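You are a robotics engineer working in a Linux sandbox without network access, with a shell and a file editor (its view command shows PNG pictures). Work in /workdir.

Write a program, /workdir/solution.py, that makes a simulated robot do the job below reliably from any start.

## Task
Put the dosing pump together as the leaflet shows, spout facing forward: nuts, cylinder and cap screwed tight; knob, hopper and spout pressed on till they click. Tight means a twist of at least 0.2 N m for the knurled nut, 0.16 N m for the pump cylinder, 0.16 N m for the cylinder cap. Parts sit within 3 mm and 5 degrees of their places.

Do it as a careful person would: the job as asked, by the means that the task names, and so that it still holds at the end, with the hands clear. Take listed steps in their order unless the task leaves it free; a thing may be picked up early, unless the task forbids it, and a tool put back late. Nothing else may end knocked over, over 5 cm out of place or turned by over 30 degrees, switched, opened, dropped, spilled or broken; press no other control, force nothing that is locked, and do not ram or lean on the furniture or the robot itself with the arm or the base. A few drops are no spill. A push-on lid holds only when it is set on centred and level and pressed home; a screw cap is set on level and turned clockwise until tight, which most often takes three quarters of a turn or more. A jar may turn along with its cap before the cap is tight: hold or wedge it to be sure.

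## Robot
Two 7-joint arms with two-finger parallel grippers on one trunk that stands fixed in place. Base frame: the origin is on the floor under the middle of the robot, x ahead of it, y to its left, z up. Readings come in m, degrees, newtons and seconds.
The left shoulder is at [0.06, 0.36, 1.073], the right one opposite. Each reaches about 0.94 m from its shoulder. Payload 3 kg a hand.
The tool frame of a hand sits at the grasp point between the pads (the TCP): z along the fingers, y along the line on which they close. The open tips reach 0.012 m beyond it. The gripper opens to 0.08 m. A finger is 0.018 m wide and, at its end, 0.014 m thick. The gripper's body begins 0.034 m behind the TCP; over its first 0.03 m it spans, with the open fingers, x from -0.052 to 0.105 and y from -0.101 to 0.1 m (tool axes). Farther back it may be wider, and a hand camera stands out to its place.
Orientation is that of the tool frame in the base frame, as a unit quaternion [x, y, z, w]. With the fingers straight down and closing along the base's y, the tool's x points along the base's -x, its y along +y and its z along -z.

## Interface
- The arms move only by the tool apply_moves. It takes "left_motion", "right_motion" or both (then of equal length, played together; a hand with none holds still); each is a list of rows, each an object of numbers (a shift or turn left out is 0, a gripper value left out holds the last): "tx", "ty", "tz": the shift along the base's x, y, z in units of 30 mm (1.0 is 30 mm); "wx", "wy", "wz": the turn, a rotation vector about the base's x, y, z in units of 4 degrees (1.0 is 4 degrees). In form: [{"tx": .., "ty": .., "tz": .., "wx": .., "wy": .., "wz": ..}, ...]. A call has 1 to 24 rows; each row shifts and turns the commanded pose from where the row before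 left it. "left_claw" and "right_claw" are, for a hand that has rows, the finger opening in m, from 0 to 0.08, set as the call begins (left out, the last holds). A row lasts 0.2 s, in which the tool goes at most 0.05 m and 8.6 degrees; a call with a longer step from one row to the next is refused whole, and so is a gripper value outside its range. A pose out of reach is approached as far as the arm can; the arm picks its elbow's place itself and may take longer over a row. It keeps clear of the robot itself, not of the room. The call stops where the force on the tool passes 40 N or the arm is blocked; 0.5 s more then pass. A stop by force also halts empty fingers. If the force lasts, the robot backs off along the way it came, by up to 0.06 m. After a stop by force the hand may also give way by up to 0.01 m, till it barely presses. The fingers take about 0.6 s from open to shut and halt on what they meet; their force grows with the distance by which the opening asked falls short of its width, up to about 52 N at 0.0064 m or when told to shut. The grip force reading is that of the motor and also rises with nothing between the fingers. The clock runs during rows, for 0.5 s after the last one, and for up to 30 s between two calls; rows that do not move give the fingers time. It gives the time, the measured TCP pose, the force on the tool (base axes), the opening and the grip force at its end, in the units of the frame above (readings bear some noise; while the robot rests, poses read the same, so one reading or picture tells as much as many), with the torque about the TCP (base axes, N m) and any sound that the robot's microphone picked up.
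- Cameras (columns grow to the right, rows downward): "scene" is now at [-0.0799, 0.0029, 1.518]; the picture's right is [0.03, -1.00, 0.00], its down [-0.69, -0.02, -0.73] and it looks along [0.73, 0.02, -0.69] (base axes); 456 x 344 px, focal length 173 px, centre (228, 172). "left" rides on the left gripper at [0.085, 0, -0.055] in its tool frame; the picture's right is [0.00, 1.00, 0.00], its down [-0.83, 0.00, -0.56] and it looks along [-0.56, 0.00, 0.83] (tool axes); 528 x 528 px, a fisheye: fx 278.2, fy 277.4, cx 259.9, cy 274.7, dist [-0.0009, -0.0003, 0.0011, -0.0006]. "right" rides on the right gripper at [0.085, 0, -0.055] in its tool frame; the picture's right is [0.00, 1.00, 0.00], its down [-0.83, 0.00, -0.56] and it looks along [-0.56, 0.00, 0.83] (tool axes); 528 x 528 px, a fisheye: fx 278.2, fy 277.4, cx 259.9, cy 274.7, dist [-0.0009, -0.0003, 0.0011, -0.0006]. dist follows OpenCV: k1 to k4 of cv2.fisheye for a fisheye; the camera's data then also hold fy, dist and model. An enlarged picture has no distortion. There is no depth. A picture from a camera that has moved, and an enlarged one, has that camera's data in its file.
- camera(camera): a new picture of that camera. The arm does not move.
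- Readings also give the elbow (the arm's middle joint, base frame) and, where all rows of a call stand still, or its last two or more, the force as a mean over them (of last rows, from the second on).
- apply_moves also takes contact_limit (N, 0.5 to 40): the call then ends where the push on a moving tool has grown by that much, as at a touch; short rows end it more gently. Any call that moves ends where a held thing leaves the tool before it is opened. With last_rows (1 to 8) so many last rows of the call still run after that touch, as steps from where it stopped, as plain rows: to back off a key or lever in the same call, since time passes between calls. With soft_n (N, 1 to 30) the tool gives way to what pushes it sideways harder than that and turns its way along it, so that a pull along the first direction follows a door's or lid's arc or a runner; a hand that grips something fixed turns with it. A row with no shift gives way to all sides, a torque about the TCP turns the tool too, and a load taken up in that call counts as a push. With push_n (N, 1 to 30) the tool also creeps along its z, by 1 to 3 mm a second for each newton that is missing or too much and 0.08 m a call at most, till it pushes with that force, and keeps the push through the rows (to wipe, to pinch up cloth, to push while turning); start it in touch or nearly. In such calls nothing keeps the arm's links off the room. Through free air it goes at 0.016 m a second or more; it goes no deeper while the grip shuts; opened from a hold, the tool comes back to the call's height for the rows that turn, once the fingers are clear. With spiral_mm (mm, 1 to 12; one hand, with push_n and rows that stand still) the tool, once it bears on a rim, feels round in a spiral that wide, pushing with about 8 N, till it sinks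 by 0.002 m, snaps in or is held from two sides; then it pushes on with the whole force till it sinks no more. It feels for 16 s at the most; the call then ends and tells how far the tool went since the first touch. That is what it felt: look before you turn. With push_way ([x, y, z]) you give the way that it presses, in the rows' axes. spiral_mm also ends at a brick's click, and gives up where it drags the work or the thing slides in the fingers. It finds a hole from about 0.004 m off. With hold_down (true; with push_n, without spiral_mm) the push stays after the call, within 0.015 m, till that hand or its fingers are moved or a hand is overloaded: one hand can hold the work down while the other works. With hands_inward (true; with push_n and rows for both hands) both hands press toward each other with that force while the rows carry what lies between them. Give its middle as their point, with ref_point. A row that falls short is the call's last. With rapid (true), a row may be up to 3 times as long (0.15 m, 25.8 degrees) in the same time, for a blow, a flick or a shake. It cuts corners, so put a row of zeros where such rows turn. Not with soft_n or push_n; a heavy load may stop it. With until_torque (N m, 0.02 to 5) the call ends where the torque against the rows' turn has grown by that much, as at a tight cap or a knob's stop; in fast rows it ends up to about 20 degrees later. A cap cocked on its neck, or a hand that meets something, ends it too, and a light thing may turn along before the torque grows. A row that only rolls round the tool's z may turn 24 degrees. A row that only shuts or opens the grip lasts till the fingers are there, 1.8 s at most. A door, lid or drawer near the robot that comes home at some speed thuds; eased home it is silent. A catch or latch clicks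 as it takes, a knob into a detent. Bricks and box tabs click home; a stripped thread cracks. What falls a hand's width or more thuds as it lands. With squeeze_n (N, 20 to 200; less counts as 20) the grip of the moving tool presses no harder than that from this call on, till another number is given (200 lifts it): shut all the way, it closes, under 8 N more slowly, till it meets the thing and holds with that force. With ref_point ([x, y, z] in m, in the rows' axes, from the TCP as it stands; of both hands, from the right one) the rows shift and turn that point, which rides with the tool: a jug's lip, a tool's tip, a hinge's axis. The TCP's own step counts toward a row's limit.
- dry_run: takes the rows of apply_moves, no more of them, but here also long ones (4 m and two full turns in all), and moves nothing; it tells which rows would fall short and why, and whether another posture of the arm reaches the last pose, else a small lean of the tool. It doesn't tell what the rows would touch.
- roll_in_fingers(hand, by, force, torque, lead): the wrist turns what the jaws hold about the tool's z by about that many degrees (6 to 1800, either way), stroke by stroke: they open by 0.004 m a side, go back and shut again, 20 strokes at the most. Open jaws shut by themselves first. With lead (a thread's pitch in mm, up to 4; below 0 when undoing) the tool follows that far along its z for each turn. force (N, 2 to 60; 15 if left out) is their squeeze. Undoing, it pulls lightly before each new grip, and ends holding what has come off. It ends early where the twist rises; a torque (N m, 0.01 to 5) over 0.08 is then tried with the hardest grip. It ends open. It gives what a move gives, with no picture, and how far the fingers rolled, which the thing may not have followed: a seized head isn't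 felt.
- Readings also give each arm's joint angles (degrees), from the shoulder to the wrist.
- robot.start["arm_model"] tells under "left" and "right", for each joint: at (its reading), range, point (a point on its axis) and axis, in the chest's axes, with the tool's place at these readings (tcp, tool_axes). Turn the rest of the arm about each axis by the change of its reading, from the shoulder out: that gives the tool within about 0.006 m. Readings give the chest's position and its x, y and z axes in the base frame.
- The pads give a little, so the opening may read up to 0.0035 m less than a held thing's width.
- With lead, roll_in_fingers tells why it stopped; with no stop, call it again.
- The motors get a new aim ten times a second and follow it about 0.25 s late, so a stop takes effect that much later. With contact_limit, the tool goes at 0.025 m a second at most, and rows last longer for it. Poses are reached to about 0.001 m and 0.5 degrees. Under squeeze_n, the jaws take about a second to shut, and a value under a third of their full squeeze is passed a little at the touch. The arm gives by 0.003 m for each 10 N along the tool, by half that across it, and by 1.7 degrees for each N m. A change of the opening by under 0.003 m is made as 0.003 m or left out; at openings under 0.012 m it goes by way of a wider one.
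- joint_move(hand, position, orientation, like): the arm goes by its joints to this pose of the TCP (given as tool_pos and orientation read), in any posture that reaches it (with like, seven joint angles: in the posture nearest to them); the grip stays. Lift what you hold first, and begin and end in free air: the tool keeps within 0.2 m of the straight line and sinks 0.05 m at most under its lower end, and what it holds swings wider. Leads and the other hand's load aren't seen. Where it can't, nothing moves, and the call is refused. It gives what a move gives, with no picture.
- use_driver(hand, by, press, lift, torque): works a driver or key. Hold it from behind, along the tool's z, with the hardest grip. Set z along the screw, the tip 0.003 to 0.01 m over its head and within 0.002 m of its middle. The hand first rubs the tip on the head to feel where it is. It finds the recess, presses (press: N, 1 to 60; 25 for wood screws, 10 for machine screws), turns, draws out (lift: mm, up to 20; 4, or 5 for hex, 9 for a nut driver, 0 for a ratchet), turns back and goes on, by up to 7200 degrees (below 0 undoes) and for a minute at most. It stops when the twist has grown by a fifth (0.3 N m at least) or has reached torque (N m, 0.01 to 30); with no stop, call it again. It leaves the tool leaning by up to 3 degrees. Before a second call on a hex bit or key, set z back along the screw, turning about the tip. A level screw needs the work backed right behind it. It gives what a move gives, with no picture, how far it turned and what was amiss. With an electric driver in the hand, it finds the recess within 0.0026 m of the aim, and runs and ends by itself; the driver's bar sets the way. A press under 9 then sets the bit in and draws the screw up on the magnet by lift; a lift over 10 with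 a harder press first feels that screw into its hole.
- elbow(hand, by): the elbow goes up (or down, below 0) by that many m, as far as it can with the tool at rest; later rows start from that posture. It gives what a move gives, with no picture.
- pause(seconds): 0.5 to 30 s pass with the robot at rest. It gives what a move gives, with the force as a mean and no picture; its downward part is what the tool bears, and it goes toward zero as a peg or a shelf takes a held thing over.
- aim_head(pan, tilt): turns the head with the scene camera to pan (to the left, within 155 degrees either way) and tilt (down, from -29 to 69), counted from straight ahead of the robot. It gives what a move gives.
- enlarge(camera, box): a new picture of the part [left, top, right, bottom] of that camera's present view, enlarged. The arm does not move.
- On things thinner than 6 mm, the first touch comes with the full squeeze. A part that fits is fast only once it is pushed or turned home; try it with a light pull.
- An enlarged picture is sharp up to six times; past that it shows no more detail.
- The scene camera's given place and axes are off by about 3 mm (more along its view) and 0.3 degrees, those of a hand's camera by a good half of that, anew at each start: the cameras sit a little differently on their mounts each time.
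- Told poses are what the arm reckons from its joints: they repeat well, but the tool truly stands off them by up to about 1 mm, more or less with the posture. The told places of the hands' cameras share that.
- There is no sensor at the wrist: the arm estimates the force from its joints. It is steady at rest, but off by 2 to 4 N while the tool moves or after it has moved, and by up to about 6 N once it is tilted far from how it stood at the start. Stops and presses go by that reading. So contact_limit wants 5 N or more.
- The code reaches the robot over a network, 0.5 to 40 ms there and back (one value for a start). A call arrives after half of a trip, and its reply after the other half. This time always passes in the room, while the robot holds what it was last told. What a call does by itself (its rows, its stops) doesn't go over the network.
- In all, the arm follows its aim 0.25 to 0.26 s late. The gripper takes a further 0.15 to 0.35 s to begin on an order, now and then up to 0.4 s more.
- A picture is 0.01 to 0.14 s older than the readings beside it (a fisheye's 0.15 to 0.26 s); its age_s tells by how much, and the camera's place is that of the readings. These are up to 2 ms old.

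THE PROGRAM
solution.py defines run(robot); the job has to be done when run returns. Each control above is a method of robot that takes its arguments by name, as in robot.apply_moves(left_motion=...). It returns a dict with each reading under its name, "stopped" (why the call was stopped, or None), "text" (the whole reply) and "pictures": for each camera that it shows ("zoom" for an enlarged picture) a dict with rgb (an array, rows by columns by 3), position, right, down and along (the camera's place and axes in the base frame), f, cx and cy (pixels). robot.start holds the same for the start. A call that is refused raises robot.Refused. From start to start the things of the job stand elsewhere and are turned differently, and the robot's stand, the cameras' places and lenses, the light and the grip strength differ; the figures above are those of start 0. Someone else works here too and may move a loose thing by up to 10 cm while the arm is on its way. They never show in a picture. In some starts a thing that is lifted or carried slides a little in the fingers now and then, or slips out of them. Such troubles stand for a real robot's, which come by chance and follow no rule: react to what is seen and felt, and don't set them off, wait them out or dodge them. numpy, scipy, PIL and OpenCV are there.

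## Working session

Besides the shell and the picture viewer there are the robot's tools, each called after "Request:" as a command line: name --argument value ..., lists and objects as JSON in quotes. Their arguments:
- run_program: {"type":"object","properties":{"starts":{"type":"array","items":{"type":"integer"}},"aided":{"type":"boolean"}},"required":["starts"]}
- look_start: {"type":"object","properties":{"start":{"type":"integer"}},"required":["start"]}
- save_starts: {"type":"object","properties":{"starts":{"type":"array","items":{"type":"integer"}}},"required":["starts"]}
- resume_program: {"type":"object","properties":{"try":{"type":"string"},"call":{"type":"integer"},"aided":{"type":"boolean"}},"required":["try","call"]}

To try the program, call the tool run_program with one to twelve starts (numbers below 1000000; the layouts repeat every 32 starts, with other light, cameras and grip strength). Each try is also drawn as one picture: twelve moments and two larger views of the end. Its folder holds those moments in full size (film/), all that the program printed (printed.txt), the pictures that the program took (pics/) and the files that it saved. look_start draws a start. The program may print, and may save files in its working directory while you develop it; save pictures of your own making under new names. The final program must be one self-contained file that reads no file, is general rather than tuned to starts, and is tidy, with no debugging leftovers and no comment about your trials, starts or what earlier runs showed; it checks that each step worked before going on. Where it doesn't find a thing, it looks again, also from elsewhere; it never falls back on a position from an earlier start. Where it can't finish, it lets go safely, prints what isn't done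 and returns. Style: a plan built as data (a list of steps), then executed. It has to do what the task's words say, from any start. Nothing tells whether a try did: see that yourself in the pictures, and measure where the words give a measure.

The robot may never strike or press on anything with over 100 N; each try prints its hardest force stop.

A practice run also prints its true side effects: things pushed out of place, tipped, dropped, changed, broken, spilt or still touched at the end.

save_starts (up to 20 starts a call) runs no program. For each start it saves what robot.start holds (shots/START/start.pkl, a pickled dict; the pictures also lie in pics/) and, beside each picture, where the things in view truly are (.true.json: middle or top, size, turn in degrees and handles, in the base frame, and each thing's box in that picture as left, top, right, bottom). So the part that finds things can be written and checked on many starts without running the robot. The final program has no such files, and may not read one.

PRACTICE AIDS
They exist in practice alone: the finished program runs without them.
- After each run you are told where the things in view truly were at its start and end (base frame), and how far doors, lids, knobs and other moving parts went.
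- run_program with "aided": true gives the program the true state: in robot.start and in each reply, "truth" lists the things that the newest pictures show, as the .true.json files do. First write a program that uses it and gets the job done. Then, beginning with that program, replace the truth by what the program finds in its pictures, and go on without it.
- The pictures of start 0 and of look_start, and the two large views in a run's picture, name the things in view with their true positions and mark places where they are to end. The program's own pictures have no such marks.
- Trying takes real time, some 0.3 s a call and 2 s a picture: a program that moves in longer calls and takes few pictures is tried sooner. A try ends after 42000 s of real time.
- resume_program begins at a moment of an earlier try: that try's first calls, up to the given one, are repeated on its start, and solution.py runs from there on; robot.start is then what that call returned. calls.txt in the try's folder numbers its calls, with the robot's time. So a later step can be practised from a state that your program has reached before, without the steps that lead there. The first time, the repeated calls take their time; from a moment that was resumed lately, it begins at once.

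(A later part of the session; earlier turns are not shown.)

```bash
cd /workdir && ls -la dev bak | head -60 && wc -l dev/p*.py
```

```text
bak:
total 916
drwxr-xr-x  2 agent agent  4096 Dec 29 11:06 .
drwxr-xr-x 10 agent agent  4096 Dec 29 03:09 ..
-rw-r--r--  1 agent agent  8672 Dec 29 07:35 hook_038.py
-rw-r--r--  1 agent agent  9658 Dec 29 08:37 hook_039.py
-rw-r--r--  1 agent agent  9941 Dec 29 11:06 hook_041.py
-rw-r--r--  1 agent agent 27060 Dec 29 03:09 p1_033.py
-rw-r--r--  1 agent agent 33240 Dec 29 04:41 p1_035.py
-rw-r--r--  1 agent agent 33642 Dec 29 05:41 p1_036.py
-rw-r--r--  1 agent agent 33976 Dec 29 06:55 p1_037.py
-rw-r--r--  1 agent agent 33976 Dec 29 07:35 p1_038.py
-rw-r--r--  1 agent agent 36983 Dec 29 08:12 p1_038b.py
-rw-r--r--  1 agent agent 37701 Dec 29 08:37 p1_039.py
-rw-r--r--  1 agent agent 37990 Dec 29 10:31 p1_040.py
-rw-r--r--  1 agent agent 38389 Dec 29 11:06 p1_041.py
-rw-r--r--  1 agent agent 12846 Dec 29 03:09 p2_033.py
-rw-r--r--  1 agent agent 13396 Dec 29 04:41 p2_035.py
-rw-r--r--  1 agent agent 13970 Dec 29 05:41 p2_036.py
-rw-r--r--  1 agent agent 13970 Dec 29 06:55 p2_037.py
-rw-r--r--  1 agent agent 13970 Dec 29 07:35 p2_038.py
-rw-r--r--  1 agent agent 14570 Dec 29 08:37 p2_039.py
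-rw-r--r--  1 agent agent 14474 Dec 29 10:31 p2_040.py
-rw-r--r--  1 agent agent 15714 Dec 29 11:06 p2_041.py
-rw-r--r--  1 agent agent 36495 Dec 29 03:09 p3_033.py
-rw-r--r--  1 agent agent 48359 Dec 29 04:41 p3_035.py
-rw-r--r--  1 agent agent 49530 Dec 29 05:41 p3_036.py
-rw-r--r--  1 agent agent 51208 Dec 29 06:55 p3_037.py
-rw-r--r--  1 agent agent 51158 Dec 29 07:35 p3_038.py
-rw-r--r--  1 agent agent 53312 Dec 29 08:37 p3_039.py
-rw-r--r--  1 agent agent 53276 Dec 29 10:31 p3_040.py
-rw-r--r--  1 agent agent 58122 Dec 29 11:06 p3_041.py

dev:
total 288
drwxr-xr-x  2 agent agent  4096 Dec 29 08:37 .
drwxr-xr-x 10 agent agent  4096 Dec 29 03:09 ..
-rw-r--r--  1 agent agent  1875 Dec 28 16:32 base.py
-rw-r--r--  1 agent agent   928 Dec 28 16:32 e1.py
-rw-r--r--  1 agent agent  1606 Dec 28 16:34 e2.py
-rw-r--r--  1 agent agent  1435 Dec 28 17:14 e3.py
-rw-r--r--  1 agent agent  1380 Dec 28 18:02 e4.py
-rw-r--r--  1 agent agent   370 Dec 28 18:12 e5.py
-rw-r--r--  1 agent agent   950 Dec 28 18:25 e6.py
-rw-r--r--  1 agent agent  9941 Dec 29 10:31 hook.py
-rw-r--r--  1 agent agent   992 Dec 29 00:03 hook_skip.py
-rw-r--r--  1 agent agent 23090 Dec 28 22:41 p1_old.py
-rw-r--r--  1 agent agent 38389 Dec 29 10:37 p1_vision.py
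-rw-r--r--  1 agent agent 15714 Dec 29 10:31 p2_arm.py
-rw-r--r--  1 agent agent  4181 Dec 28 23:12 p2_old.py
-rw-r--r--  1 agent agent 58122 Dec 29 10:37 p3_job.py
-rw-r--r--  1 agent agent  6184 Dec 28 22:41 x0.py
-rw-r--r--  1 agent agent  1487 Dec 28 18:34 x1.py
-rw-r--r--  1 agent agent  2441 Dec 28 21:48 x10.py
-rw-r--r--  1 agent agent  1593 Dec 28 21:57 x11.py
-rw-r--r--  1 agent agent  3114 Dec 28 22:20 x12.py
-rw-r--r--  1 agent agent  2718 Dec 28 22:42 x13.py
-rw-r--r--  1 agent agent  1947 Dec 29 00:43 x14.py
-rw-r--r--  1 agent agent  1115 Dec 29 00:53 x15.py
-rw-r--r--  1 agent agent  2952 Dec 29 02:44 x16.py
   509 dev/p1_old.py
   807 dev/p1_vision.py
   324 dev/p2_arm.py
    93 dev/p2_old.py
  1120 dev/p3_job.py
  2853 total
```

```bash
cd /workdir && cat dev/p3_job.py | sed -n 1,620p
```

```text
# ---------------------------------------------------------------- the parts and the bench

@dataclass(frozen=True)
class Grip:
    """How a kind of part is held, in mm, N and degrees."""
    height: float        # of the TCP over the part's foot
    width: float         # what the jaws read on it
    squeeze: float
    leans: tuple
    ways: tuple = (0,)   # the tool's yaws on the part
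    shift: float = 0.0   # of the TCP from the part's axis, along the way
    spare: float = 10.5  # by how much the fingers may stay short of it
    waists: tuple = ()   # the heights at which a tall part is taken when it lies

    def holds(self):
        """The tool's poses in the part's frame."""
        return [frame(turn("z", way) @ (self.shift, 0, self.height) * MM, pointing(way, lean) @ turn("z", flip))
                for way in self.ways for lean in self.leans for flip in (0, 180)]


FLAT, LOW, TALL = (0, -10, 10), (0, 10, 20), (0, 10, 20, 30, 40)
GRIPS = {
    "block": Grip(24, 48, 200, FLAT),
    "gasket": Grip(3, 47.4, 20, (0,)),
    "cover": Grip(20, 48, 200, FLAT),
    "hopper": Grip(84, 54.6, 30, TALL, waists=(22, 74)),
    "knob": Grip(16, 24.7, 30, LOW),
    "spout": Grip(48.5, 18.5, 40, LOW, (45, 135), 5.5, waists=(18,)),
    "seat": Grip(22, 23, 30, LOW),
    "piston": Grip(85, 9.3, 30, TALL, waists=(32, 60)),
    "cylinder": Grip(68, 33.4, 30, TALL, waists=(24, 50)),
    "cap": Grip(17, 41, 30, LOW),
    "nut": Grip(16, 27, 30, LOW),
    "ball": Grip(18.5, 14.6, 20, (0,), spare=1),
}
PAIRED = ("seat", "ball", "nut")
# The rests that parts have in their trays: offset along the part, length, breadth and height (mm).
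RESTS = {
    "ball": [(0, 24, 24, 5)],
    "spout": [(0, 24, 24, 10)],
    "hopper": [(0, 28, 28, 10)],
    "piston": [(0, 37, 37, 8)],
    "cylinder": [(0, 37, 37, 8)],
    "gasket": [(u, 10, 36, 12) for u in (-75, -25, 25, 75)],
}
MEETING = (0.62, 0.0, 1.06)  # where one hand holds a part up for the other
LAYING = 18  # the cost of setting a part down so that it has to be taken up once more
STUD_STAGES = (74, 62)  # heights (mm) just under the studs' tips and under the step where their threads end


@dataclass(eq=False)
class Part:
    kind: str
    pose: np.ndarray
    fast: bool = False     # it has clicked home
    stray: bool = False    # it has left its place in the tray, and may rest in any posture
    doubted: bool = False  # its pose is only a guess
    holder: Hand = None    # the hand that holds it up for the other

    @property
    def model(self):
        return MODELS[self.kind]

    @property
    def fallen(self):
        return tilt_of(self.pose) > 32

    @property
    def lying(self):
        return self.fallen and bool(GRIPS[self.kind].waists)

    def width(self, hold):
        """What the jaws read on it when it is held so."""
        if self.lying:
            return 2 * self.model.shapes[0].radius_near(hold[2, 3], 8 * MM) - 0.7 * MM
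        return GRIPS[self.kind].width * MM

    def opening(self, hold):
        """How wide the jaws are on the way to this hold."""
        skew = np.arcsin(abs(hold[2, 1]))
        margin = 12 if self.stray and not self.holder else 16 if self.model.length else 21
        return self.width(hold) / np.cos(skew) + (18 * np.tan(skew) + margin) * MM

    def spine(self):
        half = max(self.model.length / 2 - self.model.breadth, 0) / MM
        return lattice(np.linspace(-half, half, 1 + int(half / 10)), 0, 0)

    def core(self, levels):
        """Points in its own frame, on so many levels from its top down, that it keeps within its breadth of."""
        spine = lattice(0, (0, -20, -40), 0) if self.model.nozzle else self.spine()
        return (spine + UP * np.linspace(self.model.height, 0, levels)[:, None, None]).reshape(-1, 3)

    def hull(self):
        return (self.core(2)[:, None] + circle(8) * self.model.breadth).reshape(-1, 3)

    def posts(self, base=np.eye(4)):
        """Upright posts that cover it: rows of x, y, radius and top."""
        pose, breadth = base @ self.pose, self.model.breadth
        slope = np.hypot(*pose[:2, 2])
        core = self.core(1 + int(self.model.height * slope / (10 * MM)) + self.fallen)
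        radii = [self.model.shapes[0].radius_near(z, 6 * MM) if self.fallen and self.model.coat else breadth
                 for z in core[:, 2]]
        return [(x, y, radius, z + slope * radius) for (x, y, z), radius in zip(moved(pose, core), radii)]

    def holds(self):
        """The tool's poses, in its frame, in which it could be taken, in sets that hold it alike."""
        grip = GRIPS[self.kind]
        if not self.fallen:
            turns = np.array([upright((0, 0, 0), yaw) for yaw in np.arange(0, 360, self.model.period or 15)])
            leans = TALL if self.stray and not self.holder and not self.model.length else grip.leans
            return [turns @ hold for hold in replace(grip, leans=leans).holds()]
        bearing, back = yaw_of(self.pose[:, 2:]), inverse(self.pose)
        if self.lying:
            return [np.array([back @ frame(moved(self.pose, UP * waist * MM), pointing(bearing + flip + side * skew, lean))
                              for side in (-1, 1)])
                    for waist in grip.waists for flip in (0, 180) for lean in range(-40, 31, 10) for skew in (0, 15, 30, 45)]
        level = back @ frame(place_of(self.pose), turn("ZY", (bearing, tilt_of(self.pose))))
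        turns = np.array([level @ upright((0, 0, 0), yaw) for yaw in range(0, 360, 15)])
        grips = [replace(grip, leans=[*range(0, 51, 10), *range(55, 121, 5)]),
                 replace(grip, leans=range(125, 181, 5), height=self.model.height / MM - grip.height)]
        return [turns @ hold for each in grips for hold in each.holds()]


@dataclass
class Load:
    part: Part
    grip: np.ndarray  # the part's pose in the tool's frame
    width: float
    goal: np.ndarray = None  # its pose at home, in the stand's frame, if it is to be mounted
    tries: int = 0


def flat(place):
    return complex(place[0], place[1])


def outside(pose, points, length=MODELS["tray"].length, breadth=2 * MODELS["tray"].breadth):
    """How far points of the table, given as complex numbers, lie outside a rectangle, such as a tray."""
    local = (points - flat(place_of(pose))) / flat(pose[:, 0])
    return np.maximum(np.abs(local.real) - length / 2, np.abs(local.imag) - breadth / 2)


def around(place, reach):
    return np.array([(place[0] - reach, place[0] + reach), (place[1] - reach, place[1] + reach)])


def group(shapes, paint=()):
    """Shapes that are fitted as one; they lie within the room of the finished pump."""
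    return Model(shapes, paint, 0.0, 0.19, 0.06, 0.24)


class Bench:
    """What is known of the things on the table, and how the hands look for them."""

    def __init__(self, robot):
        self.hands = self.left, self.right = Hand(robot, "left", self), Hand(robot, "right", self)
        self.busy = None
        self.stand = None
        self.stand_moved = False
        self.loose = []
        self.fitted = []  # with their poses in the stand's frame
        self.last_seen = {}
        self.snags = []  # the tool's poses at the setbacks of the present step
        self.trays = {}
        self.terraces = []  # low rectangles, each over those before it: pose, length, breadth and top
        self.front, self.back = 0.57, 1.0  # where the table begins, and where the leaflet may begin

    def site(self, u, height):
        return self.stand @ frame((u * MM, 0, height * MM))

    def posts(self, *without):
        posts = [post for part in self.loose if part not in without for post in part.posts()]
        posts += [post for part in self.loose if part.holder and part not in without for post in part.holder.posts()]
        if self.stand is not None:
            posts += [post for part in self.fitted if part not in without for post in part.posts(self.stand)]
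            posts += [(x, y, 4 * MM, z) for x, y, z in moved(self.stand, lattice((-STUD, STUD), 0, 79))]
        return np.array(posts).reshape(-1, 4)

    def assembly(self, without=None):
        parts = [Placed(part.model, part.pose) for part in self.fitted if part is not without]
        return group([MODELS["stand"]] + parts, MODELS["stand"].paint)

    def in_tray(self, place, inset=0.0):
        return any(outside(tray, flat(place)) < -inset for tray in self.trays.values())

    def layers(self):
        """Terraces for the stand's plate and the flat parts that lie level."""
        flats = [(part.model, part.pose) for part in self.loose if not part.doubted]
        flats += [(part.model, self.stand @ part.pose) for part in self.fitted]
        layers = [(pose, model.length, 2 * model.breadth - 2 * MM, pose[2, 3] + model.face)
                  for model, pose in flats if model.length and tilt_of(pose) < 4]
        if self.stand is not None:
            layers.append((self.stand, 244 * MM, 124 * MM, TABLE + MODELS["stand"].face))
        return sorted(layers, key=lambda layer: layer[3])

    def headroom(self, points):
        """How far each set of points keeps above the table, the leaflet, the trays and all that is flat."""
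        spots = points[..., 0] + 1j * points[..., 1]
        ground = TABLE + 1.8 * np.maximum(spots.real - self.back, 0) * (np.abs(spots.imag) < 0.33)
        for pose, length, breadth, top in self.terraces + self.layers():
            ground[outside(pose, spots, length, breadth) < 0] = top
        return (points[..., 2] - ground).min(-1)

    def floor(self, place):
        """The height on which a loose part lies there."""
        return max((top for pose, length, breadth, top in self.layers() if outside(pose, flat(place), length, breadth) < 0),
                   default=TRAY if self.in_tray(place) else TABLE)

    # ---- sharing the room

    def use(self, hand):
        """Gives the room over the table to this hand."""
        for other in self.hands:
            if other is not hand and not other.parked and not any(part.holder is other for part in self.loose):
                other.park()
        self.busy = hand
        return hand

    def free_hand(self, spot):
        return self.use(min(self.hands, key=lambda hand: apart(hand.shoulder, spot) + bool(hand.load) - 0.1 * (hand is self.busy)))

    def lookouts(self, near):
        """Brings a camera over this spot first and then over all the others; after that, again from the side."""
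        others = [(x, y) for x in (0.66, 0.84) for y in (-0.45, -0.2, 0.05, 0.3, 0.55)]
        for swing in (0, 90):
            for spot in [near[:2]] + sorted(others, key=lambda spot: apart(spot, near)):
                hand = self.free_hand(spot)
                rotation = pointing(-swing * hand.sign)
                way = spot + 0.04 * rotation[:2, 0] - hand.shoulder[:2]
                way *= min(1.0, 0.76 / np.linalg.norm(way))
                hand.travel(frame((*hand.shoulder[:2] + way, 1.01), rotation), claw=0.08)
                yield hand, around(spot, 0.17)

    # ---- finding

    def note_tray(self, side, picture):
        area = around((0.75, picture.eye[1]), 0.18)
        seen = max((fit([picture], MODELS["tray"], guess @ upright((0, 0, 0), yaw))
                    for guess in upright_guesses(picture, MODELS["tray"], area, TABLE, np.arange(0, 180, 3.0), 3)
                    for yaw in (0, -1.5, 1.5)), key=lambda seen: seen.support * seen.colour ** 2, default=best([]))
        if seen.score < 0.15:
            raise Setback("no tray is in view")
        self.trays[side] = seen.pose
        self.terraces += [(seen.pose, 281 * MM, 241 * MM, TABLE + 11 * MM), (seen.pose, 264 * MM, 224 * MM, TRAY)]
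        return seen.pose

    def note_rests(self, tray):
        for part in self.loose:
            if outside(tray, flat(place_of(part.pose))) < 0:
                pose = part.pose if part.model.length else frame(place_of(part.pose), tray[:3, :3])
                self.terraces += [(pose @ frame((u * MM, 0, 0)), length * MM, breadth * MM, TRAY + height * MM)
                                  for u, length, breadth, height in RESTS.get(part.kind, ())]

    def note_front(self, picture):
        xs = np.arange(0.45, 0.65, 3 * MM)
        plan, shown = picture.plan(xs, picture.eye[1] + np.arange(-0.2, 0.2, 5 * MM), TABLE)
        on_table = (likeness(plan, "table") * shown).mean(1)
        self.front = xs[np.argmax(on_table[4:] - on_table[:-4]) + 2]

    def missing(self, kind):
        known = self.loose + self.fitted + [hand.load.part for hand in self.hands if hand.load]
        return (2 if kind in PAIRED else 1) - sum(part.kind == kind for part in known)

    def tiles(self, hand, area, models, margin):
        """Pictures that show these models anywhere in the area, each with its share of the area."""
        area[0] = np.clip(area[0], self.front, self.back + 0.1)
        if models[0].length:
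            return [(hand.view(), area)]
        heights = np.array([TABLE, TRAY + max(model.height for model in models)]) / MM
        halves = [[(low, (low + high) / 2), ((low + high) / 2, high)] for low, high in area]
        tiles = [np.array([xs, ys]) for xs in halves[0] for ys in halves[1]]
        return [(hand.closeup(lattice(*(tile + (-margin, margin)) / MM, heights)), tile) for tile in tiles]

    def note_parts(self, hand, kinds, tray):
        """Notes the parts of these kinds that stand in a tray."""
        tiles = self.tiles(hand, around(place_of(tray), 0.14), [MODELS[kind] for kind in kinds], 20 * MM)
        for kind in kinds:
            floor = (lambda _: TRAY + 12 * MM) if kind == "gasket" else self.floor
            sightings = [seen for picture, tile in tiles for seen in detect(picture, MODELS[kind], tile, floor)]
            for seen in sorted(sightings, key=lambda seen: -seen.score - 0.25 * self.in_tray(seen.pose[:, 3], 20 * MM)):
                face, posts = moved(seen.pose, UP * MODELS[kind].face), self.posts()
                sight = np.linspace(face, tiles[0][0].eye, 60)
                if seen.score > 0.3 and gaps(sight, posts[posts[:, 3] > face[2] - 6 * MM]) > 3 * MM and self.missing(kind):
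                    self.loose.append(Part(kind, seen.pose))

    def screens(self, place, reach, without=None):
        """The known things within reach of a place, as shapes that may hide others."""
        things = [Placed(part.model, part.pose) for part in self.loose if part is not without]
        things += [] if self.stand is None else [Placed(self.assembly(), self.stand)]
        return [thing for thing in things if apart(place_of(thing.pose), place) < reach + thing.shape.size]

    def detect_unknown(self, pictures, model, area, count):
        """Sightings of a model in any posture within the area, in the room that the known things leave free."""
        screens, posts = self.screens(area.mean(1), (np.ptp(area, axis=1).max() + model.size) / 2), self.posts()
        return detect_stray([picture.behind(screens) for picture in pictures], model, area, self.floor,
                            lambda pose: gaps(middle_of(model, pose)[None], posts) > 0, count)
< truncated lines 299-354 >
... model, spread = self.assembly(without), (5 * MM, 5 * MM, 0.3 * MM, 0.02, 0.02, 2)
        return max((fit([picture], model, guess @ upright((0, 0, 0), yaw), spread, 6 * MM) for yaw in (0, -1.6, 1.6)),
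                   key=lambda seen: seen.support)

    def find_stand(self):
        known = [] if self.stand is None else [self.stand]
        for hand, area in self.lookouts(place_of(known[0]) if known else (0.75, 0.06)):
            picture = hand.view()
            poses = known + upright_guesses(picture, MODELS["stand"], area, TABLE, np.arange(0, 360, 4.0), 3)
            seen = best(self.fit_stand(picture, pose) for pose in poses)
            if seen.score > 0.35:
                self.stand, self.stand_moved = upright((*seen.pose[:2, 3], TABLE), yaw_of(seen.pose)), False
                return
        raise Setback("the stand is nowhere to be seen")

    # ---- measuring from close by

    def measure_loose(self, hand, part):
        """Measures a part from over it."""
        model, before, limits = part.model, part.pose, (8 * MM, 14)
        picture, middle = hand.closeup(model.box(before, 20 * MM)), middle_of(model, before)
        if part.holder:
            tool, limits = part.holder.pose, (18 * MM, 60)
            picture = picture.behind([Placed(Gripper(part.holder.width), tool)])
            seen = best((fit([picture], model.all_over(), tool @ twist((slid * MM, 0, 0, 0, swung, 0)) @ inverse(tool) @ before,
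                             (4 * MM, MM, 3 * MM, 0.5, 5, 0.5), 3 * MM, tool)
                         for slid in (0, -6, 6) for swung in (0, -9, 9)), "merit")
            seen, found = aim_nozzle(picture, model, seen, 45), seen.proves(model, 0.4)
        elif part.stray:
            seen = fit([picture.behind(self.screens(middle, model.size / 2, part))], model.all_over(), before,
                       (2 * MM, 2 * MM, 0.2 * MM, 0.2, 0.2, 1), 3 * MM, frame(middle))
            found = seen.proves(model, 0.4) or seen.support > 0.5
        else:
            yaws = yaw_of(before) + np.arange(-12, 13, 4)
            seen = best(detect(picture, model, around(middle, 20 * MM), lambda _: before[2, 3], yaws, 2)
                        + [fit([picture], model, before)])
            seen.pose[2, 3], found = before[2, 3], seen.score > 0.33
        pose = turned_like(model, seen.pose, before)
        changes = apart(middle, middle_of(model, pose)), np.linalg.norm(difference(before, pose)[1])
        if not found or np.greater(changes, limits).any():
            raise Setback(f"the {part.kind} is not where it was")
        part.pose = pose

    @staticmethod
    def measure_load(hand):
        """Measures how the part sits in the fingers, where it may have slid or swung."""
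        model, guess = hand.load.part.model, hand.pose @ hand.load.grip
        picture = hand.closeup(model.box(guess, 12 * MM))
        tilt = 2.5 if hand.load.part.stray else max(0.3, model.height / (80 * MM))
        if model.length:
            spread = (3 * MM, 0.5 * MM, 3 * MM, 0.3, 3, 0.5)
            changes = [(0, 0, z * MM, 0, swing, 0) for z in (0, -4, -8) for swing in (0, -3, 3)]
        else:
            spread = (2 * MM, 2 * MM, 0.05 * MM, tilt, tilt, 3 if model.period else 1e-3)
            changes = [(0, 0, z * MM, 0, 0, 0) for z in (0, 2, 3, 4, *range(-2, -11, -1))]

        def merit(seen):
            shift = (place_of(seen.pose) - place_of(guess)) / MM
            return seen.support - 0.08 * np.hypot(*shift[:2]) - 0.05 * (abs(shift[2]) > 1.5)

        seen = max((fit([picture], model, guess @ twist(change), spread, 2 * MM) for change in changes), key=merit)
        if seen.support < 0.25:
            raise Setback(f"the {hand.load.part.kind} can't be made out in the fingers")
        hand.load.grip = inverse(hand.pose) @ seen.pose

    def measure_stand(self, hand, points, without=None):
        """Measures the stand, with what is on it, by the edges near these points; gives the picture."""
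        picture = hand.closeup(points)
        if hand.load:
            picture.screens.append(Placed(hand.load.part.model, hand.pose @ hand.load.grip))
        if without:
            picture.screens.append(Placed(without.model, self.stand @ without.pose))
        seen = self.fit_stand(picture, self.stand, without)
        if seen.support < 0.33:
            self.stand_moved = True
            raise Setback("the stand is not where it was")
        self.stand = upright((*seen.pose[:2, 3], TABLE), yaw_of(seen.pose))
        return picture

    def inspect(self, hand, part):
        """Where a part truly sits on the stand, from over it; None if it isn't there."""
        self.measure_stand(hand, part.model.box(self.stand @ part.pose, 18 * MM), without=part)
        model, expected = part.model, self.stand @ part.pose
        picture = hand.closeup(model.box(expected, 18 * MM))
        if part.kind == "ball":
            crown = replace(model, paint=model.paint[:1])
            return expected if colour_agreement(picture, crown, expected) > 0.15 else None
        picture.screens.append(Placed(self.assembly(part), self.stand))
        spread = (MM, MM, 3 * MM, 1, 3 if model.length else 1, 3 if model.period else 1e-3)
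        changes = [(0, 0, z * MM, 0, swing, 0) for z in (0, 4, 8, 13, 19, 26)
                   for swing in ((0, -3, 3) if model.length and z else (0,))]
        seen = max((fit([picture], model, expected @ twist(change), spread, 3 * MM) for change in changes),
                   key=lambda seen: seen.support - 0.05 * apart(place_of(seen.pose), place_of(expected)) / MM)
        seen = aim_nozzle(picture, model, seen)
        return seen.pose if seen.support > (0.45 if seen.colour > 0.3 else 0.6) else None

    # ---- after a setback

    def recover(self):
        """Frees the working hand, notes where a load that it has lost may be, and finds the stand if need be."""
        hand = self.busy
        if hand:
            self.snags.append(hand.pose)
            if hand.load:
                self.check_load(hand)
            if not hand.load:
                hand.move(claw=hand.width + 12 * MM, still=1)
            hand.move(hand.within_reach(raised(hand.pose, 30 * MM)), contact_limit=20, still=2)
            hand.resume_aim()
        for part in [part for part in self.loose if part.holder]:
            hand = self.use(part.holder)
            self.loose.remove(part)
            hand.load = Load(Part(part.kind, part.pose, stray=True), inverse(hand.pose) @ part.pose, hand.width)
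        if self.stand_moved:
            self.find_stand()

    def check_load(self, hand):
        """Feels whether the hand still holds its load, and as before."""
        load, pose = hand.load, hand.pose @ hand.load.grip
        hand.move(claw=0, still=3)
        if hand.width < 4 * MM:
            hand.load = None
            if load.goal is not None and alike(pose, self.stand @ load.goal, 30 * MM, 20):
                self.fitted.append(Part(load.part.kind, load.goal))
            else:
                self.lose(load.part.kind, pose)
        elif abs(hand.width - load.width) > 3 * MM:
            load.goal = None


# ---------------------------------------------------------------- taking parts up and setting them down

def shortfall(bench, part, holds):
    """How far the fingers have to stay back from these holds to keep clear of the ground."""
    tips = np.vstack([finger_points(width)[:12] for width in (part.opening(holds[0]), part.width(holds[0]))])
    poses, back = part.pose @ holds, np.zeros(len(holds))
    for _ in range(2):
        lacking = 1.2 * MM - bench.headroom(carried(drawn_back(poses, back), tips))
        back += np.maximum(lacking, 0) / np.maximum(-poses[:, 2, 2], 0.3)
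    return back


def grip_at(tool, pose):
    """The pose in the tool's frame that a part takes on as the jaws shut: it turns and slides to their middle."""
    held = inverse(tool) @ pose
    held = frame(rotation=Rotation.align_vectors([held[:3, 2] * (1, 0, 1)], [held[:3, 2]])[0].as_matrix()) @ held
    held[1, 3] = 0
    return held


def erecting_lean(grip):
    """The tool's lean at which a part that is held so stands upright."""
    return np.degrees(np.arctan2(-grip[0, 2], -grip[2, 2]))


def cost_of_taking(bench, hand, part, holds, posts):
    poses, opening, back = part.pose @ holds, part.opening(holds[0]), shortfall(bench, part, holds)
    posts = np.vstack([posts, part.holder.posts()]) if part.holder else posts
    cost = hand.drawbacks(drawn_back(poses, back), opening, posts, moved(part.pose, UP * part.model.face))
    if part.holder:
        cost += 3 * np.abs(poses[:, :3, 1] @ part.holder.pose[:3, 1])
    if part.lying:
        gripper = carried(drawn_back(holds, back), np.vstack([BODY_POINTS, finger_points(opening)]))
        cost += sum(3 * crowding(shape.gaps(gripper), 5 * MM) for shape in part.model.shapes if isinstance(shape, Lathe))
    return (cost + (back / (7 * MM)) ** 2 + lack(-back, -GRIPS[part.kind].spare * MM, 0.4 * MM)
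            + (holds[:, 2, 1] / 0.22) ** 2 + lack(-opening, -0.08, MM) + np.abs(hand.roll(poses) - hand.wrist) / 200)


def pick_up(bench, hand, part, hold):
    """Takes a part up, or out of the other hand; if that fails, its pose is in doubt."""
    grip, width, opening = GRIPS[part.kind], part.width(hold), part.opening(hold)
    over = 110 if part.model.length else 60 if part.fallen else 45
    bench.use(hand).travel(raised(part.pose @ hold, over * MM), claw=opening)
    part.doubted = True
    bench.measure_loose(hand, part)
    grasp = drawn_back(part.pose @ hold, shortfall(bench, part, hold[None])[0])
    near = frame(15 * MM * (UP - grasp[2, 1] * grasp[:3, 1])) @ grasp
    hand.move(raised(near, (30 if part.stray else 15) * MM))
    hand.move(near, grasp, contact_limit=8)
    if (place_of(part.pose @ hold) - place_of(hand.pose)) @ grasp[:3, 2] > (grip.spare + 2.5) * MM:
        raise Setback(f"the fingers met something on the way to the {part.kind}")
    hand.close_on(width, grip.squeeze, opening - width - 6 * MM if part.lying else 2.5 * MM)
    bench.loose.remove(part)
    hand.load = Load(part, grip_at(hand.pose, part.pose), width)
    if part.holder:
        part.holder.move(claw=part.holder.width + 16 * MM, still=2)
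        part.holder.move(drawn_back(part.holder.aim, 70 * MM), firmly=True)
        bench.use(hand)
    hand.rise(20 * MM, stride=10 * MM)


def cost_of_offering(part, grip):
    """The cost of holding a lying part up for the other hand, which has to keep clear of this one."""
    if not part.lying or not 45 < erecting_lean(grip) < 115:
        return np.inf
    body = moved(inverse(grip), BODY_POINTS)
    top = body[np.hypot(body[:, 0], body[:, 1]) < 0.11, 2].max()
    return 2 + crowding((GRIPS[part.kind].height + 34) * MM - top, 12 * MM)


def offer(bench, hand):
    """Holds the hand's load upright, from the side, where the other hand can take it."""
    kind, grip = hand.load.part.kind, hand.load.grip
    hand.travel(frame(MEETING, pointing(-95 * hand.sign, erecting_lean(grip))))
    hand.load = bench.busy = None
    bench.loose.insert(0, Part(kind, hand.pose @ grip, stray=True, holder=hand))


def free_spots(bench, hand, part):
    """The roomiest flat places in and between the trays that the hand reaches, with a cost for each."""
    cell, (right, left) = 5 * MM, sorted(tray[1, 3] for tray in bench.trays.values())
    xs, ys = np.arange(bench.front, bench.back, cell), np.arange(right - 0.18, left + 0.18, cell)
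    grid = np.stack(np.broadcast_arrays(xs[:, None], ys[None, :], 0.0), -1)
    ground, spots = -bench.headroom(grid[:, :, None]), grid[..., 0] + 1j * grid[..., 1]
    in_tray = np.min([outside(tray, spots) for tray in bench.trays.values()], 0) < 0
    free = (ground < TRAY + MM) & (in_tray | ((right < ys) & (ys < left)))
    for x, y, radius, _ in bench.posts(part):
        free &= np.abs(spots - complex(x, y)) > radius + 8 * MM
    room = cell * cv2.distanceTransform(np.pad(free, 1).astype(np.uint8), cv2.DIST_L2, 5)[1:-1, 1:-1] - part.model.breadth
    cost = (lack(room, 30 * MM, 12 * MM) + lack(room, 8 * MM, MM) + 1.0 * ~in_tray - room / (50 * MM)
            + lack(-np.abs(spots - flat(hand.shoulder)), -0.68, 35 * MM) + ~in_tray * lack(xs - bench.front, 0.1, 0.02)[:, None])
    found = []
    for _ in range(16 if part.model.length else 6):
        index = np.unravel_index(np.argmin(cost), cost.shape)
        found.append((grid[index] + UP * ground[index], cost[index]))
        cost[np.abs(spots - spots[index]) < 40 * MM] = np.inf
    return found


def way_down(bench, hand, part, grip, spots):
    """The cost and the tool's pose of the best way to let go of a part that is held so.

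    It is to stand; where the hand can't lean far enough for that, it is laid with its top toward the arm."""
    model, posts, width = part.model, bench.posts(part), part.width(inverse(grip)) + 10 * MM
    places = np.array([upright(place, yaw) for place, _ in spots for yaw in range(0, 360, 15)])
    fixed = np.repeat([cost for _, cost in spots], 24)
    options = [(np.inf, None)]
    for lying in (0, -90, 90) if model.coat else (0,):
        for slant in (0, -8, 8, -16, 16, -24, 24) if model.squat and model.coat else (0,):
            lean = wrapped(erecting_lean(grip) + lying + slant)
            if not -56 < lean < 46 or abs(lean) > abs(lean - slant):
                continue
            poses = places @ resting(model, np.zeros(3), pointing(0, lean) @ grip[:3, :3])
            tools = poses @ inverse(grip)
            drop = np.max([0 * fixed, 8 * MM - bench.headroom(carried(tools, BODY_POINTS)),
                           MM - bench.headroom(carried(tools, finger_points(width)))], 0)
            tools[:, 2, 3] += drop
            hull = carried(poses, part.hull())
            cost = (fixed + hand.drawbacks(tools, width, posts) + (slant / 11) ** 2 + abs(lean) / 40
                    + (drop / (5 * MM if model.squat or model.length or lying else 1.5 * MM)) ** 2
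                    + lack(gaps(hull, posts), 22 * MM, 4 * MM)
                    + lack(hand.reach_to_spare(drawn_back(tools, 20 * MM)), 8 * MM, 3 * MM))
            if lying:
                top = poses[:, 0, 2] + 1j * poses[:, 1, 2]
                cost += LAYING + (np.angle(top / flat(hand.shoulder - spots[0][0]), deg=True) / 45) ** 2
            elif model.period:
                yaws = np.degrees(np.arctan2(poses[:, 1, 0], poses[:, 0, 0]))
                cost += lack(-np.abs(wrapped(yaws - yaw_of(bench.stand), model.period)), -60, 20 if model.length else 100)
                cost += lack(bench.headroom(hull), -MM, 0.5 * MM)
            options.append((cost.min(), tools[np.argmin(cost)]))
    return min(options, key=lambda option: option[0])


def set_down(bench, hand):
    """Lets go of the hand's load on a free spot."""
    part, grip = hand.load.part, hand.load.grip
    _, goal = way_down(bench, hand, part, grip, free_spots(bench, hand, part))
```

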